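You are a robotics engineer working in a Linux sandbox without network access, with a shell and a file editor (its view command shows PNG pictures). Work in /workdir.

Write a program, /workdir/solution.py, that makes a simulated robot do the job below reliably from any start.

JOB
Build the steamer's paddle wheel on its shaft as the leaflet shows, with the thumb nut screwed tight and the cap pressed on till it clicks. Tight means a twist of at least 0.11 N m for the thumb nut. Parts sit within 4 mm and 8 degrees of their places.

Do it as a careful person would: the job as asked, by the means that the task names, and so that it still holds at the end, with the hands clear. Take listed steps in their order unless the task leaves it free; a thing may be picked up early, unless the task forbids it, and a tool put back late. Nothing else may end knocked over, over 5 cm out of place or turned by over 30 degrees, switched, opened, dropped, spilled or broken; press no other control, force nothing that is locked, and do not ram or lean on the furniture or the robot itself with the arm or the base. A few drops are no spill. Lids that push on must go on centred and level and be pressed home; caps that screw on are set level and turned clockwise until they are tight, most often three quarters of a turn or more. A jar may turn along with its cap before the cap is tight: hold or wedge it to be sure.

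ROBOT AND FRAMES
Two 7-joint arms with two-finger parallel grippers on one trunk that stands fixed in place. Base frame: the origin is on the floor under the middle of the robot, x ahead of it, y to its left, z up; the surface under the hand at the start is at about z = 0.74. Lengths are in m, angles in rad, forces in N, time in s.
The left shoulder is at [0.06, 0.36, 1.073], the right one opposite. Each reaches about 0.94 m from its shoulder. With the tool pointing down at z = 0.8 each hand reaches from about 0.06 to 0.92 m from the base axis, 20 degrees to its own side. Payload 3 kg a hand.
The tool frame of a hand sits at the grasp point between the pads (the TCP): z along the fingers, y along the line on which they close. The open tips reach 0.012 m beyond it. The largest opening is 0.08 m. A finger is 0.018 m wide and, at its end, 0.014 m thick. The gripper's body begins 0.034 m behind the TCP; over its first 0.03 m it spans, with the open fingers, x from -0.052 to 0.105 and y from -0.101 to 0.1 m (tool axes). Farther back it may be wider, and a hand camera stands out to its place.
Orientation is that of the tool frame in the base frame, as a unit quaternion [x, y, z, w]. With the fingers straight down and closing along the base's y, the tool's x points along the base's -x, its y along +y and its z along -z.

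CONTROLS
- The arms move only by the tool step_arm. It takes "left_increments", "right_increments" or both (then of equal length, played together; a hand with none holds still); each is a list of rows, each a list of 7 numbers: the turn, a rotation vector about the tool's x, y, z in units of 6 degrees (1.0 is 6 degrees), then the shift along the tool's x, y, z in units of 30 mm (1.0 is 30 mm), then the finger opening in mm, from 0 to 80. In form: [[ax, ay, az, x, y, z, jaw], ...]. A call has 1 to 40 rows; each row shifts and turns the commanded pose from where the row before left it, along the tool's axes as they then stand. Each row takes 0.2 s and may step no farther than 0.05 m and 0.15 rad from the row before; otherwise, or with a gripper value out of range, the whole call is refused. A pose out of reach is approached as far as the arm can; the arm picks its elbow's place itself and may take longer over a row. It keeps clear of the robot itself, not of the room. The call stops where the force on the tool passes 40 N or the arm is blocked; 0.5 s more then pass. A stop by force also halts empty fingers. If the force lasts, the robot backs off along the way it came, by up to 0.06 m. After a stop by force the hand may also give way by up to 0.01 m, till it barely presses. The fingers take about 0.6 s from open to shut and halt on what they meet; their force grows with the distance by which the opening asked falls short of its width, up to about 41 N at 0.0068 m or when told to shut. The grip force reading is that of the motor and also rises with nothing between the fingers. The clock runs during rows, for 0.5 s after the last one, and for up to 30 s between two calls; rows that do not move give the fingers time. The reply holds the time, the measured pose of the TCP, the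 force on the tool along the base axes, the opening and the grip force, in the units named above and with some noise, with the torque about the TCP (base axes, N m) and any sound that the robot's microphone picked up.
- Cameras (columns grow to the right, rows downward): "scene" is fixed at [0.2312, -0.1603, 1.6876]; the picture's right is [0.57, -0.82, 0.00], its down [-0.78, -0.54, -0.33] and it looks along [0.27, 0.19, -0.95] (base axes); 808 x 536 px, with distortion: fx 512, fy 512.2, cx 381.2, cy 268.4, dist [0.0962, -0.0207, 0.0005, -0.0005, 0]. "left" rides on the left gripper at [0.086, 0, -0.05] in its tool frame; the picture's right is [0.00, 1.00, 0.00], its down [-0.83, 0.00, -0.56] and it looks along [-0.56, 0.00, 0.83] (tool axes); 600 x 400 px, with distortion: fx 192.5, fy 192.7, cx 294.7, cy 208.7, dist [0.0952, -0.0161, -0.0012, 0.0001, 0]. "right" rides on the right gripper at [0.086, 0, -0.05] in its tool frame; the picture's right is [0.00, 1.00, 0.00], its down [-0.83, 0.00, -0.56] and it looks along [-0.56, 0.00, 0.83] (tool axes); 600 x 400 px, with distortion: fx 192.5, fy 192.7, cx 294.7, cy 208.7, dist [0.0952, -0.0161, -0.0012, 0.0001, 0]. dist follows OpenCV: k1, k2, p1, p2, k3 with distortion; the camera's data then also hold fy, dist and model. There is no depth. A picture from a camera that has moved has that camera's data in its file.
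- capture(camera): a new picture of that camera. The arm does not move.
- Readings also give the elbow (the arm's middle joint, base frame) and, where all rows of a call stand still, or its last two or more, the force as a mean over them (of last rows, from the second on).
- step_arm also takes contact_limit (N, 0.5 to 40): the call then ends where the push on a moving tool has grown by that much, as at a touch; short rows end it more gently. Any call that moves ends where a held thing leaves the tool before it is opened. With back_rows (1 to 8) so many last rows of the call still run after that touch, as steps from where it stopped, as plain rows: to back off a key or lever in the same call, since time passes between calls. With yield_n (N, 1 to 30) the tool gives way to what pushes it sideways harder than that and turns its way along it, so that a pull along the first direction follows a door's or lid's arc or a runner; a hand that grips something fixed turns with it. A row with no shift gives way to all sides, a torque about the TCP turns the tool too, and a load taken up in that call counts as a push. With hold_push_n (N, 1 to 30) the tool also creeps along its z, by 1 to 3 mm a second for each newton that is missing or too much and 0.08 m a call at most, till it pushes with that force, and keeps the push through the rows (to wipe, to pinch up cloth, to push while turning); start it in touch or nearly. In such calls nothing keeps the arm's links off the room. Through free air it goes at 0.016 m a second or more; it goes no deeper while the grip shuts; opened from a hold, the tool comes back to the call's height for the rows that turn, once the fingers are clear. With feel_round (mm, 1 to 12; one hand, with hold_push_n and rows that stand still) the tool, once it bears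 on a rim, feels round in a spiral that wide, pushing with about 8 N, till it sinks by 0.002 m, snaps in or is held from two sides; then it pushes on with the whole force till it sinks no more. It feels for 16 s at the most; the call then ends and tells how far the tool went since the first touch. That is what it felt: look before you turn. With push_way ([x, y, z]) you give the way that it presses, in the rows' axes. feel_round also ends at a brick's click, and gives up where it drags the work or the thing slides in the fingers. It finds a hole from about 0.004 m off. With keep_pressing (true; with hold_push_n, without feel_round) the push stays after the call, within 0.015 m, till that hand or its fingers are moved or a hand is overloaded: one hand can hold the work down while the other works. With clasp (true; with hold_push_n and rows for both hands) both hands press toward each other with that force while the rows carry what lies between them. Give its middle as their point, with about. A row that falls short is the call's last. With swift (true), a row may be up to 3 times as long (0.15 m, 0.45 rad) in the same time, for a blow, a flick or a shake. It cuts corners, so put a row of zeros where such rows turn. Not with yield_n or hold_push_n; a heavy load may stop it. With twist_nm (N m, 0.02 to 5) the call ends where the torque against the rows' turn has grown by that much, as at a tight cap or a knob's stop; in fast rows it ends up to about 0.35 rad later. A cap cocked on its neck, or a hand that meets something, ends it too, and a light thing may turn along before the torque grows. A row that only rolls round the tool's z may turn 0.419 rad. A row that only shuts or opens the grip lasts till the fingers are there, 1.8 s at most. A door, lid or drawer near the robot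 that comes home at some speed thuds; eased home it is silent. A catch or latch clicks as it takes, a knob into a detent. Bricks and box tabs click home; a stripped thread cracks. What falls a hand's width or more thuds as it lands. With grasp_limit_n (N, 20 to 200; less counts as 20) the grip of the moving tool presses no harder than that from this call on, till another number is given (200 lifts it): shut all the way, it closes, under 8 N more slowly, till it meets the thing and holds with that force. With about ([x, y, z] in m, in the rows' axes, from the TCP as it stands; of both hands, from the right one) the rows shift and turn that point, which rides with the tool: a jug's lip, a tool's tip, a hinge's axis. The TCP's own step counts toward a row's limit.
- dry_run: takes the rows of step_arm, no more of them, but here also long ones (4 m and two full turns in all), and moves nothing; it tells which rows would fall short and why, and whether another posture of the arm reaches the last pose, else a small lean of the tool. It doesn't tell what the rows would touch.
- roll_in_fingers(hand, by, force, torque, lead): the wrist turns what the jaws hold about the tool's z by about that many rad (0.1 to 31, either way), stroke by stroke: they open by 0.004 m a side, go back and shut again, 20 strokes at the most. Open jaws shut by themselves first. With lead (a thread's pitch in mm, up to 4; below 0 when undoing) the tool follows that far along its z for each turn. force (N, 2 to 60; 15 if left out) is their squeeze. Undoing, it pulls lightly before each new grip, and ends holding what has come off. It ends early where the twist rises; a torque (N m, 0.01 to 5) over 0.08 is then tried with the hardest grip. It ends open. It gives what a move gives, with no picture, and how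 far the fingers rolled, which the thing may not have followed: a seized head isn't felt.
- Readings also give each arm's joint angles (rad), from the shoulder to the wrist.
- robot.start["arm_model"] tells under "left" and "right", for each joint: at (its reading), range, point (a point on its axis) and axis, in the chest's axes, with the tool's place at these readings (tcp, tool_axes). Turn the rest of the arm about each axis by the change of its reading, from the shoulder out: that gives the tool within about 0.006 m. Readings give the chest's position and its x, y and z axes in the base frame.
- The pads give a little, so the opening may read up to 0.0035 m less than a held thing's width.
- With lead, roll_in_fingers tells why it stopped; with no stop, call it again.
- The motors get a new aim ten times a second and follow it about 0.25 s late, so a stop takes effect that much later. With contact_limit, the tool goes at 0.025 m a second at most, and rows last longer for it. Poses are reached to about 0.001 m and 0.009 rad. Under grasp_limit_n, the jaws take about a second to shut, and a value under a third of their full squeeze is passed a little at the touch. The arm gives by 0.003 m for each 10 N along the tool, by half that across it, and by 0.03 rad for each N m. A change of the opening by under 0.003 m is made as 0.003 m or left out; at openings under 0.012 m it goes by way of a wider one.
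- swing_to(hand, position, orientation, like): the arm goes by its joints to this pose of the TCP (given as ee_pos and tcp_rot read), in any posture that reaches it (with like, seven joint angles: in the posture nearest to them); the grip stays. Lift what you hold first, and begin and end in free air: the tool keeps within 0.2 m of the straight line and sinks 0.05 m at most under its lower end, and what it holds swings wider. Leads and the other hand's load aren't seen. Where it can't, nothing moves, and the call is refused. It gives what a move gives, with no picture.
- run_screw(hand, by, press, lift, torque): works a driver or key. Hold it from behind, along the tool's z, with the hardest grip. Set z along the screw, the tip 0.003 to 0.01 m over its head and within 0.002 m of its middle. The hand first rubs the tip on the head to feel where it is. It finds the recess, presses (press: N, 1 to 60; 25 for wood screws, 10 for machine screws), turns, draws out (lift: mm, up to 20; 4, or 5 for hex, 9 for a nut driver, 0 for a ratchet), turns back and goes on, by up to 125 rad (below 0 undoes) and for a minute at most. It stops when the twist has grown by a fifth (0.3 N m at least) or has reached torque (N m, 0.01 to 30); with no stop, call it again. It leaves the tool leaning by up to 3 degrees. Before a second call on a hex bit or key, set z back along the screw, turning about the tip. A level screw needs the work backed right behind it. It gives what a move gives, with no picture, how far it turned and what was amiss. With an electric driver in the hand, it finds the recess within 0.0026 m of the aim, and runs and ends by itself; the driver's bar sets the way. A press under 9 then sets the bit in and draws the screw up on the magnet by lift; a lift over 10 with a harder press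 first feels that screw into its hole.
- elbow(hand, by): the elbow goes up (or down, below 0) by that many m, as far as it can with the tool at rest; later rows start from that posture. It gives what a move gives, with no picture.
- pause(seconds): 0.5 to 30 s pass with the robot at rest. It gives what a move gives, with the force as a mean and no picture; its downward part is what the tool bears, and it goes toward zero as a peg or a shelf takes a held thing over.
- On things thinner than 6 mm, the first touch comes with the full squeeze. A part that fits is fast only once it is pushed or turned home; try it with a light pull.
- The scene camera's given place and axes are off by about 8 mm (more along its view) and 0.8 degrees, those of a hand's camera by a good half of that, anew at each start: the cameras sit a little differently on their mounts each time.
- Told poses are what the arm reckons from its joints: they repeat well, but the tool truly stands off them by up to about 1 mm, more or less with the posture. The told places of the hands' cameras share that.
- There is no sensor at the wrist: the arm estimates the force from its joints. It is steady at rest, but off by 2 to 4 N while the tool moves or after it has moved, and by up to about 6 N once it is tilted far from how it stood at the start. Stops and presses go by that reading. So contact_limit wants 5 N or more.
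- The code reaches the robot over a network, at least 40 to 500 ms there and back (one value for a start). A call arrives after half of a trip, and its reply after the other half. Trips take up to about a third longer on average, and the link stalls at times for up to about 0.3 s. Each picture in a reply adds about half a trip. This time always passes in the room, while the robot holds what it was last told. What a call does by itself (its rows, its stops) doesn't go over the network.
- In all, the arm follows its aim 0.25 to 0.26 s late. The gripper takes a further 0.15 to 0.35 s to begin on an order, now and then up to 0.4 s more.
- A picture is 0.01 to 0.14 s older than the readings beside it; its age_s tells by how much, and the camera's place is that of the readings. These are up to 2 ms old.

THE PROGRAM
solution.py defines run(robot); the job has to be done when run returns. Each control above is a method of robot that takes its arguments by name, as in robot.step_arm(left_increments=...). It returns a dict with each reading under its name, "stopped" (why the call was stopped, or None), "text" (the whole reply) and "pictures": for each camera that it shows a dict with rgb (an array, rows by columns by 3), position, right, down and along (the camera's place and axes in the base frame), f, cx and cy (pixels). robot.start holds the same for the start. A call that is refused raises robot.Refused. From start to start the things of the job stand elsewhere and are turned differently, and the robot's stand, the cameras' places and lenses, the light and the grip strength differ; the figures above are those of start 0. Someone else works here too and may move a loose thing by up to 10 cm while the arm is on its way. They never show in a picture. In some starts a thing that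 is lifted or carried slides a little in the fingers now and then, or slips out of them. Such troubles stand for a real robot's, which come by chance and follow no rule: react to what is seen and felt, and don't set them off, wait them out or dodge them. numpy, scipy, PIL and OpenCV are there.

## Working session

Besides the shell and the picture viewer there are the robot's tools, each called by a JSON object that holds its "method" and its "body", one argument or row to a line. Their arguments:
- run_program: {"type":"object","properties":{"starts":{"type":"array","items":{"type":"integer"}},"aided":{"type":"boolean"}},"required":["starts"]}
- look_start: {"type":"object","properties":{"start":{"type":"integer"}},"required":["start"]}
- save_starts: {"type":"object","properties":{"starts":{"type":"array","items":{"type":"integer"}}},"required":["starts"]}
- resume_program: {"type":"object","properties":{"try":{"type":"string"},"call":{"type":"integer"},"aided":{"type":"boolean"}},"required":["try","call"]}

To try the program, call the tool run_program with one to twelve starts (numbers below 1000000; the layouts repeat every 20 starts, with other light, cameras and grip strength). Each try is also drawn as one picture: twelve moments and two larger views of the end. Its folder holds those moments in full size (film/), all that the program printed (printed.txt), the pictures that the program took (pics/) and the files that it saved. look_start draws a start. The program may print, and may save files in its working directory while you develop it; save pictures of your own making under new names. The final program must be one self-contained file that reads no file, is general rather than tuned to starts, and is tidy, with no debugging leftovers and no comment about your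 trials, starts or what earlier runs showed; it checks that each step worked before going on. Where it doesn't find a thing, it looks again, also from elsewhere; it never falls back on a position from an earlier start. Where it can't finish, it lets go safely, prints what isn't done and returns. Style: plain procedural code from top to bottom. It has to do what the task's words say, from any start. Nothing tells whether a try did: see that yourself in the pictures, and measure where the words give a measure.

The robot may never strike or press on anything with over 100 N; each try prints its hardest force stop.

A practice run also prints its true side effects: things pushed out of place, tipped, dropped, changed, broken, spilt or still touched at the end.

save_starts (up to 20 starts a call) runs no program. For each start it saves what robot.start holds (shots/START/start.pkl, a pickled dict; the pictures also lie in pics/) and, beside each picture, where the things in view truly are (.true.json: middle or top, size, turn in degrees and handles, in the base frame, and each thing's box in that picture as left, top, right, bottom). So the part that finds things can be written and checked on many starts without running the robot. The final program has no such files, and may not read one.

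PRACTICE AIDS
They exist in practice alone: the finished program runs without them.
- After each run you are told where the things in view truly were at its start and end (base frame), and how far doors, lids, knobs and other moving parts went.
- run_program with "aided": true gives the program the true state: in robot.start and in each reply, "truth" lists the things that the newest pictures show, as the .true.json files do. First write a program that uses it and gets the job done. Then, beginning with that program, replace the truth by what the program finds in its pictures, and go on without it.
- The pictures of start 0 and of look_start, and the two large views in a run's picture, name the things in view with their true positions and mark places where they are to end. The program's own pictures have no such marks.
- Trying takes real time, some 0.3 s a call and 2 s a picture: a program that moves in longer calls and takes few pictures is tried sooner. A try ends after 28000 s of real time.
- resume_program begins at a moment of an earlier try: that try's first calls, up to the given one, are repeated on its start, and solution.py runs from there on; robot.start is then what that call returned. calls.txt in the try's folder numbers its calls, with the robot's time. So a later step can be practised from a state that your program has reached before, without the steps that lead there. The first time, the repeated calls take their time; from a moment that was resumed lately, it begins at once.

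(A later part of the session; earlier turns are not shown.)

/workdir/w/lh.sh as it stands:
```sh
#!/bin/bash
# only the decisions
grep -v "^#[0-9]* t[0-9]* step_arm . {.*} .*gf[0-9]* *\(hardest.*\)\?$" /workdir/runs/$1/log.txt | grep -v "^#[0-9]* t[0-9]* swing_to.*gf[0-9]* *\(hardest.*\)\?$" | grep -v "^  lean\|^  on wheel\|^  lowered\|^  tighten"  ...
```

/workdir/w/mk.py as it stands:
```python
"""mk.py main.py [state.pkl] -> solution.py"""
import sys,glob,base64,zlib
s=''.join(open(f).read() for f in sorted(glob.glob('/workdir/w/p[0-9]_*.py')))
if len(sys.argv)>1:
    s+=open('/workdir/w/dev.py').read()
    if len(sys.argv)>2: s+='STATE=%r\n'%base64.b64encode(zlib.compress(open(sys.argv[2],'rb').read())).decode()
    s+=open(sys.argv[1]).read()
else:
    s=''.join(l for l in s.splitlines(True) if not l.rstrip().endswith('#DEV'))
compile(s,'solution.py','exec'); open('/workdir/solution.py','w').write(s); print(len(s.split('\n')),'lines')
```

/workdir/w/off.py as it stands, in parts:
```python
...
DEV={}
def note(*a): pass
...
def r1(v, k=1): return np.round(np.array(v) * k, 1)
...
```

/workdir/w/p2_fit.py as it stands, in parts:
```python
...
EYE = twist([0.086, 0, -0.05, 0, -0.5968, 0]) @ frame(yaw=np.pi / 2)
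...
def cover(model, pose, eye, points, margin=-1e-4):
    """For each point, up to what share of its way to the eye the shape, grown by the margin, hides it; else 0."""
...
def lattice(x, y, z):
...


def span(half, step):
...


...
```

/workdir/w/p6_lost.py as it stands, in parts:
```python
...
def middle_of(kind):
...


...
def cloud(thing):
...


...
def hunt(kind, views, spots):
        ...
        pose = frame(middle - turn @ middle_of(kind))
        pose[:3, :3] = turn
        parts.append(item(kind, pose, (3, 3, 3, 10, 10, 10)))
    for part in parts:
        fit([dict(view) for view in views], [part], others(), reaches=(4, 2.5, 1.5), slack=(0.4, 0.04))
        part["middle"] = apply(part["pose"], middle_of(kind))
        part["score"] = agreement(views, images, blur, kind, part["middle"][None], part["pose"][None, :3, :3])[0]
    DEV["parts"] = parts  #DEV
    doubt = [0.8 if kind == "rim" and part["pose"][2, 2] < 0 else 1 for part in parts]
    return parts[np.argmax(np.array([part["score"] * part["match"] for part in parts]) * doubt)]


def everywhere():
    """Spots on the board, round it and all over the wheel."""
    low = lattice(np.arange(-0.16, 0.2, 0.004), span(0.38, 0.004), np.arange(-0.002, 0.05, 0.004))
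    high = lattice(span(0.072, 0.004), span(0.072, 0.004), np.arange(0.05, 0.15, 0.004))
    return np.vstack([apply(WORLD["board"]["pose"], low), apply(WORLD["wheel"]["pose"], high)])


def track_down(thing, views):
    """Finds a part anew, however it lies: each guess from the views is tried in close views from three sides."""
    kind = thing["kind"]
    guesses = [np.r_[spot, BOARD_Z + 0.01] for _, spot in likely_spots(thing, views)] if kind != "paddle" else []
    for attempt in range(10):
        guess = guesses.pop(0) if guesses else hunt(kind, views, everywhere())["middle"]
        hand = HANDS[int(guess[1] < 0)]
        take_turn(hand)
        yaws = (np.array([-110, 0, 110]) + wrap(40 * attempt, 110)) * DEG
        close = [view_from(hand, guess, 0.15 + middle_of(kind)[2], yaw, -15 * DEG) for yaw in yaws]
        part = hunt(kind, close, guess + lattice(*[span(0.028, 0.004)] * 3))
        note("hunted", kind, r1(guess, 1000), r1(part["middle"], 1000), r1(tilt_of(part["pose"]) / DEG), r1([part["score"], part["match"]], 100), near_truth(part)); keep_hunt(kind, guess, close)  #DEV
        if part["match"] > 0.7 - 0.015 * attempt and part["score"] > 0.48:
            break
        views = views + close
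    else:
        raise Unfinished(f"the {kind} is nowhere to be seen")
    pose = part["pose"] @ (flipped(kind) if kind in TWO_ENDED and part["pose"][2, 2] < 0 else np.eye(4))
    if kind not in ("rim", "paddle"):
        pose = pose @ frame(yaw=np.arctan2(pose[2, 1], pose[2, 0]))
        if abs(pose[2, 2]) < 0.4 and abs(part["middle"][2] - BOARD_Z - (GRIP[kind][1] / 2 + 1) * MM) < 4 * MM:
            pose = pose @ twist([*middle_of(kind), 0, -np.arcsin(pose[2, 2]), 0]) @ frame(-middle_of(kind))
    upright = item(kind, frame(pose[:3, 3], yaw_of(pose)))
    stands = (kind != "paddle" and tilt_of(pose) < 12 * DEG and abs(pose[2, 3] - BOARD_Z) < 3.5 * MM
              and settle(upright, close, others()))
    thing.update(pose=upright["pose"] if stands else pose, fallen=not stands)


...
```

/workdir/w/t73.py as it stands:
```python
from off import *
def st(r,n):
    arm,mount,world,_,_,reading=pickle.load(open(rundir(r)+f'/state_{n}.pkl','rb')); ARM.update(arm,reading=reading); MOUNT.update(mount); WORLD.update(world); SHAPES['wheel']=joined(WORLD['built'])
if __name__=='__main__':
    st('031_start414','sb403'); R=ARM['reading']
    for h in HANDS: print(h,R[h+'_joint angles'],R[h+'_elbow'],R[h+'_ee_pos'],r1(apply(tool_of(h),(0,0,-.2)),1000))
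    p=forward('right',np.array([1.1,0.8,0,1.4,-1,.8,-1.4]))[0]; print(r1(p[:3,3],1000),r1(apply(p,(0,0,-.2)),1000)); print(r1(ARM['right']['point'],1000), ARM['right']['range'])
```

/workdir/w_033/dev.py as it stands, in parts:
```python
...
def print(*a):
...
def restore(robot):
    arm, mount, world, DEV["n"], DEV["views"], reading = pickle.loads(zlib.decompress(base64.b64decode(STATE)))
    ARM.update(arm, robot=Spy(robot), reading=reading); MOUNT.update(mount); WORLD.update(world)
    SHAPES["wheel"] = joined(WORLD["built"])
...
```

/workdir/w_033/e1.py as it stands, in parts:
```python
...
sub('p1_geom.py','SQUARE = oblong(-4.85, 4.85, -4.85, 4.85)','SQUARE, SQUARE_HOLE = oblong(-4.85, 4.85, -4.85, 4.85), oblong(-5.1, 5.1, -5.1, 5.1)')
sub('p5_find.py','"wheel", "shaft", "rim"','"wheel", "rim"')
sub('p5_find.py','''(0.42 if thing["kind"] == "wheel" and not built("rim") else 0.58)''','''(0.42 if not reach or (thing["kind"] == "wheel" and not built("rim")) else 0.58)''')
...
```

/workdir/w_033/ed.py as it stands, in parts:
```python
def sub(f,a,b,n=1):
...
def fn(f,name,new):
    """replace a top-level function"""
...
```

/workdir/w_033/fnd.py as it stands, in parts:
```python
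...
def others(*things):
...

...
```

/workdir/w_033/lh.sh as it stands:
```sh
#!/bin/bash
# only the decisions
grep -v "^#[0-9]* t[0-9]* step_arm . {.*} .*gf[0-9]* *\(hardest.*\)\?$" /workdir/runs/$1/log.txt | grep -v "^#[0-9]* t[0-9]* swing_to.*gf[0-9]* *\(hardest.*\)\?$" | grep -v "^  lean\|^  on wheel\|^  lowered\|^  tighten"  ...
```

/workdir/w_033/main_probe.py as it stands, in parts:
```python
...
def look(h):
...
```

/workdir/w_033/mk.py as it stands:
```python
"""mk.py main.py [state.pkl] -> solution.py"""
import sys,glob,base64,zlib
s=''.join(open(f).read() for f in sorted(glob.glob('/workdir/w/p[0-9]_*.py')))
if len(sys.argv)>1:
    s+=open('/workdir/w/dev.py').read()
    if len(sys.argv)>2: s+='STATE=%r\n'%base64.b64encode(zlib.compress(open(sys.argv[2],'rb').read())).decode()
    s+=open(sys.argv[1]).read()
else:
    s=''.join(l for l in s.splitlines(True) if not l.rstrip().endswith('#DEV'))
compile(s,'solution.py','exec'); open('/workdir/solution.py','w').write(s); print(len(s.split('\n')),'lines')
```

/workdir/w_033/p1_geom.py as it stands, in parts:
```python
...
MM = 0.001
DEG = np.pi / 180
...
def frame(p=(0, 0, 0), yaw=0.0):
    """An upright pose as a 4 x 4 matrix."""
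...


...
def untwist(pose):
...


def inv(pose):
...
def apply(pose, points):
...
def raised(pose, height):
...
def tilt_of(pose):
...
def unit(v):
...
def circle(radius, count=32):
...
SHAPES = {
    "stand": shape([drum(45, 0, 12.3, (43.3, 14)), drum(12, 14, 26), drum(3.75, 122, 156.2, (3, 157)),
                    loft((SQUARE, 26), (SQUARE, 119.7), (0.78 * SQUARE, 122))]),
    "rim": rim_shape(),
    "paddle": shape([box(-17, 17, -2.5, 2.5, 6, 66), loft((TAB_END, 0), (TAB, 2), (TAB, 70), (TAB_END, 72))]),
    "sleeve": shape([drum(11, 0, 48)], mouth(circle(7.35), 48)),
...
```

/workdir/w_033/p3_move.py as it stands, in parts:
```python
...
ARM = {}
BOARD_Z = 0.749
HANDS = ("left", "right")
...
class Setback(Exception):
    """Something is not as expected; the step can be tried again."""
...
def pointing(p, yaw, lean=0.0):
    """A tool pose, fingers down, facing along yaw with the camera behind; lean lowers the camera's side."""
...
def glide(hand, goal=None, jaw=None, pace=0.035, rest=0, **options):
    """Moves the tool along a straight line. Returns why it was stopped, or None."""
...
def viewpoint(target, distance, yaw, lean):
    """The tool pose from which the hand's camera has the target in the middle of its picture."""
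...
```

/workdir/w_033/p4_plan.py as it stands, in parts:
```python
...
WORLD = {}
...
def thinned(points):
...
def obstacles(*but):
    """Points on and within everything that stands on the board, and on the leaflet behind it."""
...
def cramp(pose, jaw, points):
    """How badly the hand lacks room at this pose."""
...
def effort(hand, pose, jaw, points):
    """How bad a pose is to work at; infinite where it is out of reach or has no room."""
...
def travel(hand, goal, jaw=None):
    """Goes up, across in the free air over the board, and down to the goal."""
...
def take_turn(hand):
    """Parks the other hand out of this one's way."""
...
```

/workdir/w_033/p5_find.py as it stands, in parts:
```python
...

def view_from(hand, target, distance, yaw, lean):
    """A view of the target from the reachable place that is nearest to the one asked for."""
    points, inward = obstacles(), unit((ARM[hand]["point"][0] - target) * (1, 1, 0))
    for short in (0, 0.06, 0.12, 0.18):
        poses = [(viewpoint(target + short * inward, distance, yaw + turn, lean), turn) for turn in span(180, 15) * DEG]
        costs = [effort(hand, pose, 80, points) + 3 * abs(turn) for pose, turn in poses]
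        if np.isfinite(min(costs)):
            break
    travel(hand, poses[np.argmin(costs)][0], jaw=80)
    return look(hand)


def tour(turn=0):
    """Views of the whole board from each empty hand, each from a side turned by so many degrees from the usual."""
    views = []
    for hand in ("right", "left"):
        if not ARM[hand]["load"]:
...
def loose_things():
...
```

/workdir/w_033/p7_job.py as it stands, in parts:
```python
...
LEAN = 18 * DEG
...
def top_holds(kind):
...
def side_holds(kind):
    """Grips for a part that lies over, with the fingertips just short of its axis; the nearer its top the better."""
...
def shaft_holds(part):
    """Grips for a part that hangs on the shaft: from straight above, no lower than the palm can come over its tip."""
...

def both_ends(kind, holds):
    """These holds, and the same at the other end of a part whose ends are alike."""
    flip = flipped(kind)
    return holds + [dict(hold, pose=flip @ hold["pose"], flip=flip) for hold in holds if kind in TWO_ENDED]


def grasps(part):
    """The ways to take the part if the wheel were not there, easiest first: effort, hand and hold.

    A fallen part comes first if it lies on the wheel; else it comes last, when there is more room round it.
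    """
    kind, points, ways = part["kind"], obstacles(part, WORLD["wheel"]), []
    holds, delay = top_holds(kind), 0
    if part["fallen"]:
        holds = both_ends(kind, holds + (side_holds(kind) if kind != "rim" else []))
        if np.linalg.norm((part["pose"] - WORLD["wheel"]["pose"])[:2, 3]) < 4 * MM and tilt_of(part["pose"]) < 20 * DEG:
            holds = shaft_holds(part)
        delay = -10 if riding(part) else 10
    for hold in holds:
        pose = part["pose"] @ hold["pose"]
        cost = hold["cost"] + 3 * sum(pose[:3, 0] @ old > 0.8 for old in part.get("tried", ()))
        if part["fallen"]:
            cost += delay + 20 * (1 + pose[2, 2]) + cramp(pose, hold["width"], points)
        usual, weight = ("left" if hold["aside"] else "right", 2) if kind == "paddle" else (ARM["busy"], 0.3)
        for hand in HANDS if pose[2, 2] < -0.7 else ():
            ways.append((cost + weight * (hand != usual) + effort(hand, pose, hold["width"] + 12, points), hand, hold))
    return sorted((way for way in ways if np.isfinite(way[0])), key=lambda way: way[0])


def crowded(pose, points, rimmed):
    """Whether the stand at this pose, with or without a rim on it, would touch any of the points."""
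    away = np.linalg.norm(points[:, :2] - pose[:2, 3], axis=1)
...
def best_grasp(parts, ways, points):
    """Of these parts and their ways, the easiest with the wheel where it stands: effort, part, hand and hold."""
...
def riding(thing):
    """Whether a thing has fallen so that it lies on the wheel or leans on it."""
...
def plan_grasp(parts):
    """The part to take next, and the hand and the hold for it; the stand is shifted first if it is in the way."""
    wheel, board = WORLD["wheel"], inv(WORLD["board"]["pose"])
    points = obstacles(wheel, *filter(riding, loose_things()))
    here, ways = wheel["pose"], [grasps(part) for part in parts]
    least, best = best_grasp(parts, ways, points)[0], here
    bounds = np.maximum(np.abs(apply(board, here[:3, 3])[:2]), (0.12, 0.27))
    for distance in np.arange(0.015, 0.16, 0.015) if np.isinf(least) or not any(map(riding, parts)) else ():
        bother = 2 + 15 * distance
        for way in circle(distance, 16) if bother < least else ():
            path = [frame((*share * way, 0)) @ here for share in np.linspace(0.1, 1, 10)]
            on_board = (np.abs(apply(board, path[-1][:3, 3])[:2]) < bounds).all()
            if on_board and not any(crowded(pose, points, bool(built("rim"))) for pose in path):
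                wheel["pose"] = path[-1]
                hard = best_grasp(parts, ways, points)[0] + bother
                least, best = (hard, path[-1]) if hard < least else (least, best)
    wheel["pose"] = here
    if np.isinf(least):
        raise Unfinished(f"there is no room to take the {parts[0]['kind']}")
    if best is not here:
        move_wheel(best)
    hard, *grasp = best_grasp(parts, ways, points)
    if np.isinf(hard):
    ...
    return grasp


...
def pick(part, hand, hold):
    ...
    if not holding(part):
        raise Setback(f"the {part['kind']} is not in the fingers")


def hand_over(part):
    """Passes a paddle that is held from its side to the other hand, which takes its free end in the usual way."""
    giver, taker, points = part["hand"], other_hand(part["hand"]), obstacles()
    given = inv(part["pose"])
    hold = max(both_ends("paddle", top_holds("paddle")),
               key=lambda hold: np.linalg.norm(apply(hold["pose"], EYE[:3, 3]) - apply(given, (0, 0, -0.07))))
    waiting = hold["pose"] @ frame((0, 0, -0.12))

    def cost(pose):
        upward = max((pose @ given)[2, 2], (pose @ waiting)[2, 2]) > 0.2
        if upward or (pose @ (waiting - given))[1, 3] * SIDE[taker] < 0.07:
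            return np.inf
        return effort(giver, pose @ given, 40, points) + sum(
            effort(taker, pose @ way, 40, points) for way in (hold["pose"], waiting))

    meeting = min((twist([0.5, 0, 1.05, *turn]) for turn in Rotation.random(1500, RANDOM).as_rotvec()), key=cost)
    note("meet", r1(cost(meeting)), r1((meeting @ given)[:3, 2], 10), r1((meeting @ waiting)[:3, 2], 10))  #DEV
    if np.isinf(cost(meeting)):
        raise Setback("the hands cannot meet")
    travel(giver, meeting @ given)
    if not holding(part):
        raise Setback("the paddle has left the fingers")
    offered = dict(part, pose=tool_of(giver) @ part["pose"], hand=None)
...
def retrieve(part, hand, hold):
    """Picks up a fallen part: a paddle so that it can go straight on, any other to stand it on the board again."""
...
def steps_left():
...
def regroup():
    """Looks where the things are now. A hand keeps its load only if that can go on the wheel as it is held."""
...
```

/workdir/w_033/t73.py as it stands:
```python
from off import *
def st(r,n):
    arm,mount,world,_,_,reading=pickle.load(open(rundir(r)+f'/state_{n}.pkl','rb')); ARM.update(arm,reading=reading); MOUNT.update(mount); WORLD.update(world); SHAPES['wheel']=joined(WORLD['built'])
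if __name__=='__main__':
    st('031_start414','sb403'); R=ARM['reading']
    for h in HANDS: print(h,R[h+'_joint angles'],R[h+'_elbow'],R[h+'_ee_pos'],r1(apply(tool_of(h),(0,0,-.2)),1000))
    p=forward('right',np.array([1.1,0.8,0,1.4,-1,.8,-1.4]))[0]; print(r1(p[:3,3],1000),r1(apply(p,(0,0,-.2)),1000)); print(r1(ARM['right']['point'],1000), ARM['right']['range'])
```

```bash
cd /workdir/w; cat ed.py; cat > e5.py <<'E'
from ed import *
fn('p5_find.py','view_from','''def view_from(hand, target, distance, yaw, lean):
    """A clear view of the target from the reachable place that is nearest to the one asked for."""
    points, inward = obstacles(), unit((ARM[hand]["point"][0] - target) * (1, 1, 0))
    least, best, around = np.inf, None, target + lattice(span(0.01, 0.01), span(0.01, 0.01), 0)
    for short, farther, turn in product((0, 0.06, 0.12, 0.18, 0.24), (0, 0.05, 0.1), span(180, 15) * DEG):
        pose = viewpoint(target + short * inward, distance + farther, yaw + turn, lean)
        cost = 250 * short + 50 * farther + 3 * abs(turn)
        if cost < least:
            hidden = sum((cover(*block, apply(pose, EYE[:3, 3]), around, 3 * MM) for block in others()), np.zeros(9))
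            cost += effort(hand, pose, 80, points) + 8 * np.mean(hidden > 0) * (distance < 0.25)
            least, best = (cost, pose) if cost < least else (least, best)
    if best is None:
        raise Setback(f"the {hand} hand cannot look at {np.round(target, 3)}")
    travel(hand, best, jaw=80)
    return look(hand)
''')
sub('p6_lost.py','''    doubt = [0.8 if kind == "rim" and part["pose"][2, 2] < 0 else 1 for part in parts]
    return parts[np.argmax(np.array([part["score"] * part["match"] for part in parts]) * doubt)]''',
'''    return max(parts, key=lambda part: part["score"] * part["match"] * min(1, part["seen"] / 90)
               * (0.8 if kind == "rim" and part["pose"][2, 2] < 0 else 1))''')
fn('p6_lost.py','everywhere','''def everywhere(searched):
    """Spots on the board, round it and all over the wheel, but for those searched; the more of these, the farther out."""
    far = min(0.17, 0.04 * len(searched))
    low = lattice(np.arange(-0.16 - far / 3, 0.2 + far, 0.004), span(0.38 + far, 0.004), np.arange(-0.002, 0.05, 0.004))
    high = lattice(span(0.072, 0.004), span(0.072, 0.004), np.arange(0.05, 0.15, 0.004))
    spots = np.vstack([apply(WORLD["board"]["pose"], low), apply(WORLD["wheel"]["pose"], high)])
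    return spots[cKDTree(searched[-4:] + [np.zeros(3)]).query(spots)[0] > 0.028]
''')
sub('p6_lost.py','''    kind = thing["kind"]
    guesses =''','''    kind, searched = thing["kind"], []
    guesses =''')
sub('p6_lost.py','everywhere())["middle"]','everywhere(searched))["middle"]')
sub('p6_lost.py','''part["score"] > 0.48:
            break
        views = views + close''','''part["score"] > 0.38 and part["seen"] > 90:
            break
        views = views + close
        searched += [guess] * (np.linalg.norm(part["middle"] - guess) < 0.02 or part["match"] < 0.5)''')
E
python3 e5.py; grep -n "searched" p6_lost.py; ./lh.sh 033_start532 | tail -14
```

```text
def sub(f,a,b,n=1):
    s=open(f).read(); assert s.count(a)>=1,(f,a); assert n==0 or s.count(a)==n,(f,a,s.count(a)); open(f,'w').write(s.replace(a,b))
def fn(f,name,new):
    """replace a top-level function"""
    import re
    s=open(f).read(); m=re.search(r'^def %s\(.*?(?=^(def |class |# ---|[A-Z_]+ = )|\Z)'%name,s,re.S|re.M); assert m,name
    tail='\n\n\n' if m.end()<len(s) else '\n'
    open(f,'w').write(s[:m.start()]+(new.strip('\n')+tail if new else '')+s[m.end():])
138:def everywhere(searched):
139:    """Spots on the board, round it and all over the wheel, but for those searched; the more of these, the farther out."""
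140:    far = min(0.17, 0.04 * len(searched))
144:    return spots[cKDTree(searched[-4:] + [np.zeros(3)]).query(spots)[0] > 0.028]
149:    kind, searched = thing["kind"], []
152:        guess = guesses.pop(0) if guesses else hunt(kind, views, everywhere(searched))["middle"]
162:        searched += [guess] * (np.linalg.norm(part["middle"] - guess) < 0.02 or part["match"] < 0.5)
  TRUTH #556 paddle at [488.  48. 811.] off [ 9.4  6.1 -0.9] tilt 0
== saved 14 at call 559 t1298
  move wheel left [-64.5  64.5   0. ] 0.0
  TRUTH #572 paddle at [408.  48. 811.] off [ 0.2  0.1 -1.2] tilt 180
  grasp cap left 0.2 False 16 [547.2 -37.3 764.5  -0.   -0.  165. ]
#583 t1356 step_arm l {} p[449.3  72.7 953.9] F[1.4 2.4 1.4] Tz-0.04 gap21.6 gf0  heard: thud
#585 DROP cap 0.70
Setback: the cap has left the fingers.
== saved sb587 at call 587 t1363
  TRUTH #593 cap at [ 660. -386.  748.] off [ 660.  -386.   740.5] tilt 90
  lost ['cap']
  hunted cap [677.1 -99.8 759. ] [703.2 -89.7 789.6] 65.2 [20.6 22.9] truth off [ -43.2 -296.3  -41.6] tilt 90
  hunted cap [489.6  56.2 759. ] [482.3  39.7 784.4] 87.1 [35.2  0. ] truth off [ 177.7 -425.7  -36.4] tilt 90
  hunted cap [666.6 110.2 759. ] [698.7 139.2 760.9] 77.9 [21. 14.] truth off [ -38.7 -525.2  -12.9] tilt 90
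```

```bash
cd /workdir/w; cat > e6.py <<'E'
from ed import *
fn('p6_lost.py','everywhere','''def everywhere(searched):
    """Spots on the board, round it and all over the wheel, but for those searched; the more of these, the wider."""
    far = min(0.17, 0.04 * len(searched))
    low = lattice(np.arange(-0.16 - far / 3, 0.2 + far, 0.004), span(0.38 + far, 0.004), np.arange(-0.002, 0.05, 0.004))
    high = lattice(span(0.072, 0.004), span(0.072, 0.004), np.arange(0.05, 0.15, 0.004))
    spots = np.vstack([apply(WORLD["board"]["pose"], low), apply(WORLD["wheel"]["pose"], high)])
    before_leaflet = apply(inv(WORLD["leaflet"]), spots)[:, 0] < 0.55 * (spots[:, 2] - BOARD_Z)
    return spots[before_leaflet & (cKDTree(searched[-4:] + [np.zeros(3)]).query(spots)[0] > 0.028)]
''')
sub('p7_job.py','''def both_ends(kind, holds):''','''def drags(part):
    """Ways to set the shut fingertips on top of a part; they are the last resort, till grips on it have failed."""
    middle = apply(part["pose"], middle_of(part["kind"]))
    top = middle + (0, 0, 0.1 * cover(SHAPES[part["kind"]], part["pose"], middle + (0, 0, 0.1), middle[None])[0])
    poses = [pointing(top, turn, lean) @ frame((0, 0, -0.0115 - 0.009 * abs(lean)))
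             for turn in span(165, 30) * DEG for lean in (0, LEAN, -LEAN)]
    return [{"pose": inv(part["pose"]) @ pose, "width": -12, "aside": False, "drag": True,
             "cost": 40 - 18 * len(part.get("tried", ()))} for pose in poses]


def both_ends(kind, holds):''')
fn('p7_job.py','grasps','''def grasps(part):
    """The ways to take the part if the wheel were not there, easiest first: effort, hand and hold.

    A fallen part comes first if it lies on the wheel; else it comes last, when there is more room round it.
    """
    kind, points, ways = part["kind"], obstacles(part, WORLD["wheel"]), []
    holds, delay, floor = top_holds(kind), 0, min(BOARD_Z, cloud(part)[:, 2].min()) - 4 * MM
    if part["fallen"]:
        holds = both_ends(kind, holds + (side_holds(kind) if kind != "rim" else []))
        if np.linalg.norm((part["pose"] - WORLD["wheel"]["pose"])[:2, 3]) < 4 * MM and tilt_of(part["pose"]) < 20 * DEG:
            holds = shaft_holds(part)
        delay = -10 if riding(part) else 10
    if "place" not in part and not riding(part) and part.get("drags", 0) < 3:
        holds = holds + drags(part)
    for hold in holds:
        pose, jaw = part["pose"] @ hold["pose"], hold["width"] + 12
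        tips = apply(pose, lattice((-9, 9), (-jaw / 2 - 9, jaw / 2 + 9), 11.5) * MM)
        cost = hold["cost"] + 3 * sum(pose[:3, 0] @ old > 0.8 for old in part.get("tried", ()))
        if part["fallen"]:
            cost += delay + 20 * (1 + pose[2, 2]) + cramp(pose, max(0, hold["width"]), points)
        usual, weight = ("left" if hold["aside"] else "right", 2) if kind == "paddle" else (ARM["busy"], 0.3)
        for hand in HANDS if pose[2, 2] < -0.6 and tips[:, 2].min() > floor else ():
            ways.append((cost + weight * (hand != usual) + effort(hand, pose, jaw, points), hand, hold))
    return sorted((way for way in ways if np.isfinite(way[0])), key=lambda way: way[0])
''')
E
python3 e6.py; grep -n 'width"\]' p7_job.py
```

```text
78:        pose, jaw = part["pose"] @ hold["pose"], hold["width"] + 12
82:            cost += delay + 20 * (1 + pose[2, 2]) + cramp(pose, max(0, hold["width"]), points)
109:                hard += at_wheel[hand] + cramp(tool, hold["width"] + 12, wheel)
187:    note("grasp", parts[0]["kind"], grasp[1], r1(hard), grasp[2]["aside"], grasp[2]["width"], sm(grasp[0]["pose"] @ grasp[2]["pose"] @ twist([0, 0, 0, 0, np.pi, 0])))  #DEV
211:    return -3.5 < gap_of(part["hand"]) / MM - part["hold"]["width"] < 1.5
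222:    travel(hand, short(0.05), jaw=hold["width"] + 12)
278:    glide(giver, jaw=part["hold"]["width"] + 14)
348:    costs = [effort(hand, pose, part["hold"]["width"] + 13, points) - 150 * min(gap, 0.09) for pose, gap in poses]
```

```bash
cd /workdir/w; cat > e7.py <<'E'
from ed import *
sub('p7_job.py','"width": -12,','"width": 0,')
sub('p7_job.py','cramp(pose, max(0, hold["width"]), points)','cramp(pose, hold["width"], points)')
sub('p7_job.py','''    """The part to take next, and the hand and the hold for it; the stand is shifted first if it is in the way."""
    wheel, board = WORLD["wheel"], inv(WORLD["board"]["pose"])
    points = obstacles(wheel, *filter(riding, loose_things()))
''','''    """The part to take next, and the hand and the hold for it; the stand is shifted first if it is in the way.

    If a part leans on the wheel so that there is no way to take it, the stand is drawn from under it.
    """
    wheel, board = WORLD["wheel"], inv(WORLD["board"]["pose"])
    points, riders = obstacles(wheel, *filter(riding, loose_things())), [cloud(part) for part in parts if riding(part)]
''')
sub('p7_job.py','if np.isinf(least) or not any(map(riding, parts)) else ():','if np.isinf(least) or not riders else ():')
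sub('p7_job.py','''                hard = best_grasp(parts, ways, points)[0] + bother
''','''                freed = riders and not crowded(path[-1], np.vstack(riders), True)
                hard = min(best_grasp(parts, ways, points)[0], 100 - 30 * distance if freed else np.inf) + bother
''')
sub('p7_job.py','''        raise Setback(f"the {part['kind']} is not in the fingers")
''','''        raise Setback(f"the {part['kind']} is not in the fingers")
    part["tried"] = []


def drag(part, hand, hold):
    """Draws a part that the fingers cannot get round toward the open board, with the shut fingertips on its top."""
    points, own, tool = obstacles(part), thinned(cloud(part)), part["pose"] @ hold["pose"]
    near, off_middle = cKDTree(points[:, :2]), (tool - WORLD["board"]["pose"])[:2, 3]

    def openness(shift):
        if np.isinf(effort(hand, frame((*shift, 0)) @ tool, 0, points)):
            return -np.inf
        gaps = [near.query(own[:, :2] + share * shift)[0].min() for share in (0.25, 0.5, 0.75, 1)]
        return np.minimum(gaps, 0.04).sum() - 0.3 * np.linalg.norm((off_middle + shift) * (2, 1))

    shift = max([*circle(0.03, 16), *circle(0.05, 16)], key=openness)
    note("drag", r1(shift, 1000), r1(openness(shift), 1000))  #DEV
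    part.update(tried=[], drags=part.get("drags", 0) + 1)
    take_turn(hand)
    travel(hand, raised(tool, 0.02), jaw=0)
    if glide(hand, raised(tool, -0.006), pace=0.0012, contact_limit=5):
        glide(hand, frame((*shift, 0)) @ ARM[hand]["aim"], pace=0.003, hold_push_n=8)
    glide(hand, raised(ARM[hand]["aim"], 0.03), pace=0.01)
    regroup()
''')
sub('p7_job.py','''        if part["fallen"]:
            return retrieve(part, hand, hold)''','''        if "drag" in hold:
            return drag(part, hand, hold)
        if part["fallen"]:
            return retrieve(part, hand, hold)''')
E
python3 e7.py; awk 'length>120 && !/#DEV/' p?_*.py; for r in 529 538 531 532 527; do ls ../runs/033_start$r/*.pkl | grep sb | xargs -n1 basename | tr '\n' ' '; echo; done; cat > t81.py <<'E'
from t73 import *
def sm(T): return np.round(untwist(T) / np.repeat([MM, DEG], 3), 1)
for r,s in (('033_start538','end'),('033_start529','end'),('033_start531','end')):
    st(r,s); kind=steps_left()[0].split()[-1]; parts=[t for t in WORLD['things'] if t['kind']==kind]
    t0=time.time()
    for p in parts:
        W=grasps(p); print(r,kind,sm(p['pose']),p['fallen'],len(p.get('tried',())),riding(p),len(W),[(r1(c),h,o['width']) for c,h,o in W[:3]],time.time()-t0)
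E
python3 t81.py
```

```text
state_sb115.pkl state_sb315.pkl state_sb360.pkl state_sb405.pkl state_sb450.pkl state_sb495.pkl state_sb540.pkl 
state_sb196.pkl state_sb39.pkl 
state_sb326.pkl state_sb39.pkl 
state_sb221.pkl state_sb383.pkl state_sb484.pkl state_sb587.pkl 
state_sb290.pkl state_sb398.pkl state_sb494.pkl state_sb583.pkl state_sb652.pkl state_sb81.pkl 
033_start538 paddle [ 634.2 -183.9  752.6   63.4   72.6   63.5] True 1 False 22 [(np.float64(33.4), 'right', 0), (np.float64(35.3), 'right', 0), (np.float64(36.2), 'right', 0)] 0.41593050956726074
033_start529 paddle [ 655.9  -74.5  750.8   22.7 -112.9 -113.8] True 7 False 42 [(np.float64(-73.7), 'right', 0), (np.float64(-73.6), 'right', 0), (np.float64(-73.6), 'right', 0)] 0.3154478073120117
033_start531 rim [0. 0. 0. 0. 0. 0.] False 1 False 0 [] 0.025177478790283203
```

```bash
cd /workdir/w; python3 mk.py m12.py ../runs/033_start538/state_sb196.pkl; cat lh.sh; ./lh.sh 033_start529 | cut -c1-170 | head -40
```

```text
1986 lines
#!/bin/bash
# only the decisions
grep -v "^#[0-9]* t[0-9]* step_arm . {.*} .*gf[0-9]* *\(hardest.*\)\?$" /workdir/runs/$1/log.txt | grep -v "^#[0-9]* t[0-9]* swing_to.*gf[0-9]* *\(hardest.*\)\?$" | grep -v "^  lean\|^  on wheel\|^  lowered\|^  tighten" | sed 's/ hardest press.*//' | cut -c1-${2:-150}
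  seed [array([-3., -0.,  6.]), array([ 0., -1., -5.])]
  calibrated [86.1 95.1]
  grasp rim left 0.3 False 25 [497.2 230.5 769.   -0.    0.  -48.3]
  TRUTH #40 rim held at [501.   8. 936.] off [-0.6 -0.1 -9.2] tilt 1
  TRUTH #42 rim held at [500.   9. 921.] off [-0.5 -0.4 -9.8] tilt 1
  slide -8.0 3.0 2
#44 t97 step_arm l {'contact_limit': 7} p[501.5   9.1 895.1] F[-0.1  0.8  0.3] Tz0.02 gap24.4 gf43 stopped in row 32 (left hand): the force on the too
== saved 1 at call 48 t102
  grasp sleeve left 0.1 False 22 [525.7 109.9 798.    0.    0.  -75. ]
  TRUTH #61 sleeve held at [500.   9. 957.] off [-0.5  0.8 -4.4] tilt 1
  TRUTH #63 sleeve held at [500.   9. 942.] off [-0.5  0.5 -3.8] tilt 1
  slide -2.0 0.0 2
== saved 2 at call 76 t148
  grasp paddle right 0.2 False 5 [ 710.5 -268.   814.9   14.   -14.2   88.4]
  slide -6.0 0.0 2
  TRUTH #95 paddle held at [546.  -7. 837.] off [0.  0.1 5.1] tilt 0
== saved 3 at call 100 t188
  grasp paddle right 0.2 False 5 [ 711.5 -196.   814.9   14.   -14.2   88.4]
#111 t206 step_arm r {} p[ 519.9  -34.3 1002.2] F[2.4 2.1 1.5] Tz-0.01 gap11.4 gf0  heard: thud
#113 DROP paddle 0.03
Setback: the paddle has left the fingers.
== saved sb115 at call 115 t211
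  TRUTH #119 paddle at [642. -39. 759.] off [ 96.1 -32.  -52.4] tilt 90
  TRUTH #119 cap at [668. -42. 757.] off [-4.4 20.4  0.5] tilt 0
  lost ['paddle', 'cap']
  hunted paddle [642.5 -39.8 760. ] [642.5 -39.4 759.5] 89.5 [119.2  84.4] truth off [-0.5  0.4 -0.5] tilt 90
  hunted cap [669.7 -40.6 759. ] [668.3 -41.9 757.7] 3.8 [72.6 99.2] truth off [-0.3 -0.1 -0.7] tilt 0
  grasp paddle right 0.2 False 5 [ 650.5 -267.2  814.9   14.   -14.2   88.4]
== saved 4 at call 183 t376
  grasp paddle right 0.2 False 5 [ 651.5 -195.2  814.9   14.   -14.2   88.4]
== saved 5 at call 205 t412
  grasp paddle right 0.2 False 5 [ 590.5 -266.3  814.9   14.   -14.2   88.4]
== saved 6 at call 227 t450
  grasp paddle right 0.2 False 5 [ 591.5 -194.3  814.9   14.   -14.2   88.4]
== saved 7 at call 249 t488
  grasp paddle right 0.3 False 5 [ 530.5 -265.5  814.9   14.   -14.2   88.4]
== saved 8 at call 271 t523
  grasp paddle right 0.3 False 5 [ 531.5 -193.5  814.9   14.   -14.2   88.4]
  move wheel right [0. 0. 0.] -90.0
== saved 9 at call 306 t580
```

{"method": "resume_program", "body": {
  "try": "033_start538",
  "call": 196,
  "aided": true
}}

```text
start 538: the program crashed; ended at 398 s after 0 calls; force stops 0; side effects: none; picture: runs/034_start538/film.png
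truly, at the start (base frame, m): wheel shaft stand middle [0.655, -0.096, 0.827], turned 27.0 degrees; wheel rim middle [0.535, 0.179, 0.758], turned -84.0 degrees; wheel rim middle [0.679, 0.186, 0.758], turned -74.0 degrees; spacer sleeve middle [0.536, -0.028, 0.773], turned -177.0 degrees; paddle board middle [0.565, -0.238, 0.787], turned -84.0 degrees; paddle board middle [0.625, -0.232, 0.787], turned -84.0 degrees; paddle board middle [0.684, -0.226, 0.787], turned -84.0 degrees; paddle board middle [0.744, -0.22, 0.787], turned -84.0 degrees; paddle board middle [0.572, -0.31, 0.787], turned -84.0 degrees; paddle board middle [0.632, -0.304, 0.787], turned -84.0 degrees; paddle board middle [0.692, -0.298, 0.787], turned -84.0 degrees; paddle board middle [0.751, -0.292, 0.787], turned -84.0 degrees; belt pulley middle [0.752, 0.061, 0.755], turned 66.0 degrees; thrust collar middle [0.688, 0.021, 0.754], turned 118.0 degrees; thumb nut middle [0.519, -0.08, 0.756], turned 177.0 degrees; shaft cap middle [0.596, -0.19, 0.757], turned -179.0 degrees
truly, at the end (base frame, m): wheel shaft stand middle [0.655, -0.096, 0.827], turned 27.0 degrees; wheel rim middle [0.535, 0.179, 0.758], turned -84.0 degrees; wheel rim middle [0.655, -0.096, 0.784], turned -63.0 degrees; spacer sleeve middle [0.655, -0.096, 0.817], turned -165.0 degrees; paddle board middle [0.565, -0.238, 0.787], turned -84.0 degrees; paddle board middle [0.625, -0.232, 0.787], turned -84.0 degrees; paddle board middle [0.681, -0.137, 0.811], turned -63.0 degrees; paddle board middle [0.67, -0.185, 0.751], turned -90.0 degrees; paddle board middle [0.572, -0.31, 0.787], turned -84.0 degrees; paddle board middle [0.632, -0.304, 0.787], turned -84.0 degrees; paddle board middle [0.64, -0.142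, 0.811], turned -107.0 degrees; paddle board middle [0.701, -0.111, 0.811], turned -18.0 degrees; belt pulley middle [0.752, 0.061, 0.755], turned 66.0 degrees; thrust collar middle [0.688, 0.021, 0.754], turned 118.0 degrees; thumb nut middle [0.519, -0.08, 0.756], turned 177.0 degrees; shaft cap middle [0.596, -0.19, 0.757], turned -179.0 degrees
Traceback (most recent call last):
  File "solution.py", line 1968, in run
    rng = DEV["rng"] = np.random.default_rng(int(robot.start["pictures"]["left"]["rgb"].sum()))
                                                 ~~~~~~~~~~~~~~~~~~~~~~~^^^^^^^^
KeyError: 'left'
```

```bash
cd /workdir/w; python3 - <<'E'
from ed import *
sub('m12.py','''np.random.default_rng(int(robot.start["pictures"]["left"]["rgb"].sum()))''','''np.random.default_rng(int(robot.start["pictures"]["left"]["rgb"].sum()) if robot.start["time_s"] < 1 else 0)''')
sub('mk.py',"s+='STATE=%r\\n'%base64.b64encode(zlib.compress(open(sys.argv[2],'rb').read())).decode()","s+='STATES=%r\\n'%[base64.b64encode(zlib.compress(open(f,'rb').read())).decode() for f in sys.argv[2:]]")
sub('dev.py',"pickle.loads(zlib.decompress(base64.b64decode(STATE)))","min((pickle.loads(zlib.decompress(base64.b64decode(s))) for s in STATES), key=lambda s: sum(np.abs(np.subtract(s[5][h + '_ee_pos'], robot.start[h + '_ee_pos'])).sum() for h in HANDS) + abs(s[5]['time_s'] - robot.start['time_s']) * 1e-3)")
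E
python3 mk.py m12.py ../runs/033_start538/state_sb196.pkl ../runs/033_start529/state_sb315.pkl ../runs/033_start531/state_sb326.pkl ../runs/033_start532/state_sb587.pkl ../runs/033_start527/state_sb652.pkl
```

```text
1986 lines
```

{"method": "resume_program", "body": {
  "try": "033_start538",
  "call": 196,
  "aided": true
}}

```text
start 538: the program ran to its end; ended at 1362 s after 383 calls; force stops 1, the hardest at 40 N; side effects: none; picture: runs/035_start538/film.png
truly, at the start (base frame, m): wheel shaft stand middle [0.655, -0.096, 0.827], turned 27.0 degrees; wheel rim middle [0.535, 0.179, 0.758], turned -84.0 degrees; wheel rim middle [0.679, 0.186, 0.758], turned -74.0 degrees; spacer sleeve middle [0.536, -0.028, 0.773], turned -177.0 degrees; paddle board middle [0.565, -0.238, 0.787], turned -84.0 degrees; paddle board middle [0.625, -0.232, 0.787], turned -84.0 degrees; paddle board middle [0.684, -0.226, 0.787], turned -84.0 degrees; paddle board middle [0.744, -0.22, 0.787], turned -84.0 degrees; paddle board middle [0.572, -0.31, 0.787], turned -84.0 degrees; paddle board middle [0.632, -0.304, 0.787], turned -84.0 degrees; paddle board middle [0.692, -0.298, 0.787], turned -84.0 degrees; paddle board middle [0.751, -0.292, 0.787], turned -84.0 degrees; belt pulley middle [0.752, 0.061, 0.755], turned 66.0 degrees; thrust collar middle [0.688, 0.021, 0.754], turned 118.0 degrees; thumb nut middle [0.519, -0.08, 0.756], turned 177.0 degrees; shaft cap middle [0.596, -0.19, 0.757], turned -179.0 degrees
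truly, at the end (base frame, m): wheel shaft stand middle [0.55, 0.031, 0.827], turned -84.0 degrees; wheel rim middle [0.55, 0.031, 0.85], turned -83.0 degrees; wheel rim middle [0.55, 0.031, 0.784], turned -173.0 degrees; spacer sleeve middle [0.551, 0.031, 0.817], turned 86.0 degrees; paddle board middle [0.588, 0.001, 0.811], turned -38.0 degrees; paddle board middle [0.556, -0.017, 0.811], turned -83.0 degrees; paddle board middle [0.503, 0.025, 0.811], turned -173.0 degrees; paddle board middle [0.598, 0.037, 0.811], turned 7.0 degrees; paddle board middle [0.544, 0.078, 0.811], turned 97.0 degrees; paddle board middle [0.58, 0.069, 0.811], turned 52.0 degrees; paddle board middle [0.512, 0.06, 0.811], turned 142.0 degrees; paddle board middle [0.521, -0.007, 0.811], turned -128.0 degrees; belt pulley middle [0.55, 0.031, 0.865], turned 6.0 degrees; thrust collar middle [0.55, 0.031, 0.876], turned -174.0 degrees; thumb nut middle [0.55, 0.031, 0.889], turned 154.0 degrees; shaft cap middle [0.55, 0.031, 0.905], turned 173.0 degrees
left 0 ['#578 t1361 step_arm l {} p[ 370.4  362.7 1049.8] F[-0.7  0.7  0.1] Tz-0.13 gap34.6 gf0  stops so far: 1, the hardest at 40 N', '#579 t1362 step_arm r {} p[550.2  31.3 978.2] F[ 0.9  1.1 -1.2] Tz-0.18 gap28.1 gf0  stops so far: 1, the hardest at 40 N']
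```

```bash
cd /workdir/w; ./lh.sh $(ls ../runs | tail -1) | head -50
```

```text
  TRUTH #200 paddle at [ 681. -137.  811.] off [ 4.2  1.  -1.1] tilt 8
  TRUTH #200 paddle at [ 670. -185.  751.] off [ 44.9  47.2 -36.2] tilt 90
  lost ['paddle']
  hunted paddle [ 670.1 -184.4  753.4] [ 670.3 -184.1  753.2] 90.5 [85.3 77.4] truth off [-0.3 -0.9 -2.2] tilt 90
  grasp paddle right 0.2 False 5 [ 632.5 -303.9  815.3   15.1  -13.6   95. ]
== saved 6 at call 252 t527
  grasp paddle right 0.2 False 5 [ 625.1 -232.2  815.3   15.1  -13.6   95. ]
== saved 7 at call 274 t566
  grasp paddle right 0.2 False 5 [ 572.8 -310.   815.3   15.1  -13.6   95. ]
  TRUTH #287 paddle held at [ 612. -119.  964.] off [ 0.6 -0.8 -7.7] tilt 0
  TRUTH #289 paddle held at [ 613. -120.  840.] off [ 0.5 -0.9 -8.1] tilt 1
  slide -6.5 0.0 2
  slide -6.5 0.0 3
== saved 8 at call 296 t604
  grasp paddle right 0.2 False 5 [ 565.4 -238.4  815.3   15.1  -13.6   95. ]
  move wheel right [0. 0. 0.] -90.0
== saved 9 at call 330 t662
  move wheel right [-64.5  64.5   0. ] 0.0
  grasp paddle right 33.5 False 0 [ 670.3 -184.1  767.1   -0.    -0.   -90. ]
  drag [19.4 46.8] 69.5
#346 t703 step_arm r {'contact_limit': 5} p[ 670.7 -184.4  766.8] F[-0.3  1.6 -0.8] Tz-0.16 gap0.0 gf14 stopped in row 21 (right hand): the force on t
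#347 t705 step_arm r {'hold_push_n': 8} p[ 680.9 -162.3  766.9] F[ 0.1  1.  -1.3] Tz-0.20 gap10.1 gf0 stopped in row 10 (right hand): the force on the
#348 t707 step_arm r {} p[ 680.7 -162.8  796.2] F[-0.2  0.9 -1.8] Tz0.03 gap0.0 gf0  stops so far: 1, the hardest at 40 N
#349 t708 step_arm r {} p[ 680.8 -162.8  796.3] F[-0.2  0.8 -1.6] Tz0.03 gap14.0 gf0  stops so far: 1, the hardest at 40 N
#350 t710 step_arm r {} p[ 680.3 -162.9  944.1] F[-0.4  1.1 -2.5] Tz-0.09 gap14.0 gf0  stops so far: 1, the hardest at 40 N
#351 t714 swing_to r {} p[ 682.1 -206.5  954. ] F[ 0.1  0.8 -1.8] Tz-0.08 gap14.0 gf0  stops so far: 1, the hardest at 40 N
#352 t715 step_arm r {'contact_limit': 12} p[ 683.1 -205.8  954.1] F[-0.6  1.  -1.1] Tz0.06 gap79.9 gf0  stops so far: 1, the hardest at 40 N
  TRUTH #353 paddle at [ 680. -165.  751.] off [ 9.7 19.1 -2.2] tilt 90
#354 t718 swing_to r {} p[ 630.6 -151.1  945.5] F[-1.   0.3 -2.6] Tz-0.15 gap79.9 gf0  stops so far: 1, the hardest at 40 N
#355 t719 step_arm r {'contact_limit': 12} p[ 630.6 -150.9  944.4] F[-0.1  1.  -2.8] Tz-0.19 gap79.9 gf0  stops so far: 1, the hardest at 40 N
#357 t722 swing_to r {} p[ 647.7 -216.9  952.4] F[-1.   1.3 -2.2] Tz-0.06 gap79.9 gf0  stops so far: 1, the hardest at 40 N
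#358 t723 step_arm r {'contact_limit': 12} p[ 647.6 -216.8  952.2] F[-0.8  1.7 -2.4] Tz-0.12 gap79.9 gf0  stops so far: 1, the hardest at 40 N
#360 t727 swing_to r {} p[ 369.9 -480.  1050.3] F[ 0.5  0.5 -1.6] Tz-0.13 gap79.9 gf0  stops so far: 1, the hardest at 40 N
#361 t728 step_arm r {'contact_limit': 12} p[ 370.2 -479.9 1050.1] F[ 0.5  1.3 -1.4] Tz-0.16 gap79.9 gf0  stops so far: 1, the hardest at 40 N
#362 t732 swing_to l {} p[647.2 131.8 954. ] F[-0.8 -0.4 -0.8] Tz-0.03 gap79.9 gf0  stops so far: 1, the hardest at 40 N
#363 t732 step_arm l {'contact_limit': 12} p[647.5 132.  954.4] F[-1.1  0.3 -1.2] Tz0.02 gap79.9 gf0  stops so far: 1, the hardest at 40 N
#365 t735 swing_to l {} p[620.2  68.5 945. ] F[-0.8  0.  -0.7] Tz0.17 gap79.9 gf0  stops so far: 1, the hardest at 40 N
#366 t736 step_arm l {'contact_limit': 12} p[620.4  68.7 945.1] F[-1.5  0.2 -1.4] Tz0.02 gap79.9 gf0  stops so far: 1, the hardest at 40 N
#368 t740 swing_to l {} p[612.9 130.7 952.2] F[-0.9  1.1 -2. ] Tz0.02 gap79.9 gf0  stops so far: 1, the hardest at 40 N
#369 t740 step_arm l {'contact_limit': 12} p[612.4 129.4 952.6] F[-0.8  0.8 -1.4] Tz-0.10 gap79.9 gf0  stops so far: 1, the hardest at 40 N
  lost ['paddle']
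#371 t771 swing_to l {} p[ 369.7  362.9 1049.9] F[ 0.3  0.3 -1.9] Tz-0.06 gap79.9 gf0  stops so far: 1, the hardest at 40 N
#372 t772 step_arm l {'contact_limit': 12} p[ 370.6  362.7 1049.8] F[-0.2  0.8 -0.9] Tz-0.05 gap79.9 gf0  stops so far: 1, the hardest at 40 N
#373 t776 swing_to r {} p[ 679.9 -173.1  943.4] F[-0.6  0.5 -1.3] Tz-0.12 gap79.9 gf0  stops so far: 1, the hardest at 40 N
#374 t780 step_arm r {'contact_limit': 12} p[ 679.3 -174.3  860. ] F[-0.3  0.4 -1.9] Tz0.19 gap79.9 gf0  stops so far: 1, the hardest at 40 N
#376 t782 step_arm r {} p[ 679.2 -174.3  943.5] F[-0.4  1.2 -1.4] Tz-0.27 gap79.9 gf0  stops so far: 1, the hardest at 40 N
#377 t785 swing_to r {} p[ 689.6 -165.   943.5] F[ 0.1 -0.1 -2. ] Tz-0.07 gap79.9 gf0  stops so far: 1, the hardest at 40 N
#378 t789 step_arm r {'contact_limit': 12} p[ 688.5 -164.3  860.3] F[ 0.7  1.4 -1.1] Tz-0.10 gap79.9 gf0  stops so far: 1, the hardest at 40 N
#380 t790 step_arm r {} p[ 688.8 -165.   943.2] F[-0.9  0.7 -2.2] Tz-0.02 gap79.9 gf0  stops so far: 1, the hardest at 40 N
#381 t794 swing_to r {} p[ 677.5 -156.4  943.7] F[-0.3  1.4 -2.4] Tz0.00 gap79.9 gf0  stops so far: 1, the hardest at 40 N
```

```bash
cd /workdir/runs/035_start538; grep -n "^#34[3-8]" log.txt; sed -n '343,350p' calls.txt | cut -c1-400; ls; sed -i 's/(hardest.\*\\)\\?\$/(hardest.*\\| *stops so far.*\\)\\?$/g' /workdir/w/lh.sh; cd /workdir/w; cat lh.sh | head -3 | tail -1; ./lh.sh 035_start538 | sed -n '24,50p'
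```

```text
76:#345 t698 step_arm r {'contact_limit': 12} p[ 670.7 -184.5  787.5] F[-0.4  1.1 -0.8] Tz-0.01 gap0.0 gf14 
77:#346 t703 step_arm r {'contact_limit': 5} p[ 670.7 -184.4  766.8] F[-0.3  1.6 -0.8] Tz-0.16 gap0.0 gf14 stopped in row 21 (right hand): the force on the tool changed by as much as
78:#347 t705 step_arm r {'hold_push_n': 8} p[ 680.9 -162.3  766.9] F[ 0.1  1.  -1.3] Tz-0.20 gap10.1 gf0 stopped in row 10 (right hand): the force on the tool passed its limit at 4 stops so far: 1, the hardest at 40 N
79:#348 t707 step_arm r {} p[ 680.7 -162.8  796.2] F[-0.2  0.9 -1.8] Tz0.03 gap0.0 gf0  stops so far: 1, the hardest at 40 N
343 685.0 s capture
344 690.7 s swing_to
345 697.7 s step_arm
346 702.6 s step_arm
347 705.3 s step_arm
348 706.9 s step_arm
349 708.2 s step_arm
350 709.9 s step_arm
calls.txt
film
film.png
fits.pkl
hunts.pkl
log.txt
pics
printed.txt
solution.py
state_10.pkl
state_11.pkl
state_12.pkl
state_13.pkl
state_14.pkl
state_15.pkl
state_6.pkl
state_7.pkl
state_8.pkl
state_9.pkl
state_end.pkl
views.pkl
grep -v "^#[0-9]* t[0-9]* step_arm . {.*} .*gf[0-9]* *\(hardest.*\| *stops so far.*\)\?$" /workdir/runs/$1/log.txt | grep -v "^#[0-9]* t[0-9]* swing_to.*gf[0-9]* *\(hardest.*\| *stops so far.*\)\?$" | grep -v "^  lean\|^  on wheel\|^  lowered\|^  tighten" | sed 's/ hardest press.*//' | cut -c1-${2:-150}
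  lost ['paddle']
  hunted paddle [ 680.3 -164.7  755.1] [ 680.4 -163.7  752.3] 90.0 [97.6 82.4] truth off [-0.4 -1.3 -1.3] tilt 90
  move wheel right [ 0.  45.6  0. ] 0.0
  grasp paddle left 18.5 True 34 [ 656.  -163.8  765.6   -0.   -10.     0.3]
#404 t844 step_arm l {'contact_limit': 5} p[ 658.1 -166.1  763.1] F[-1.4  2.2 -0.2] Tz0.00 gap45.7 gf0 stopped in row 8 (left hand): the force on the 
  meet 0.7 [-9.  -4.1 -1.4] [ 1.7  3.5 -9.2]
  TRUTH #416 paddle held at [ 500.   22. 1021.] off [-0.9  0.3 -0.6] tilt 143
  TRUTH #427 paddle held at [636.  40. 972.] off [ 0.9 -0.7 -0.3] tilt 180
  TRUTH #429 paddle held at [635.  39. 846.] off [ 0.6 -0.7 -1.2] tilt 179
  TRUTH #431 paddle held at [635.  39. 831.] off [ 0.7 -1.2 -1.1] tilt 179
  TRUTH #436 paddle at [635.  39. 811.] off [ 0.5 -1.  -1.7] tilt 180
== saved 10 at call 436 t908
  grasp rim left 0.4 False 25 [534.2 178.5 769.   -0.   -0.  -61.6]
== saved 11 at call 464 t971
  grasp pulley left 0.2 False 44 [751.5  61.2 763.5   0.    0.  -24.1]
  TRUTH #479 pulley held at [593.  16. 926.] off [ 0.3  0.1 -1.4] tilt 2
== saved 12 at call 484 t1012
  move wheel left [-42.1  17.4   0. ] 0.0
  TRUTH #497 paddle at [593.  56. 811.] off [ 0.3  0.9 -2. ] tilt 180
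  grasp collar left 0.1 False 22 [ 688.2   20.6  763.     0.     0.  -165. ]
#514 t1078 step_arm l {'contact_limit': 7} p[550.4  32.4 886.2] F[-0.6  1.7  0.1] Tz0.09 gap21.2 gf21 stopped in row 26 (left hand): the force on the 
== saved 13 at call 517 t1081
  grasp nut right 2.4 False 26 [518.9 -80.1 768.2  11.8 -15.3  74.3]
#539 t1187 roll_in_fingers r {'by': 25, 'lead': 1.25, 'force': 15, 'torque': 0.16} p[549.8  33.7 901.6] F[-0.4  1.  -2.5] Tz0.01 gap40.3 gf0  stops so
#540 t1246 roll_in_fingers r {'by': 25, 'lead': 1.25, 'force': 15, 'torque': 0.16} p[550.2  33.4 897.7] F[-0.2  0.5 -1.5] Tz-0.17 gap39.6 gf0  stops s
#541 t1279 roll_in_fingers r {'by': 25, 'lead': 1.25, 'force': 15, 'torque': 0.16} p[550.4  33.  896.8] F[ 0.6  1.2 -0.6] Tz-0.20 gap39.6 gf0 the twis
  TRUTH #545 paddle at [595.  15. 811.] off [-1.1 -4.9 -0.7] tilt 1
```

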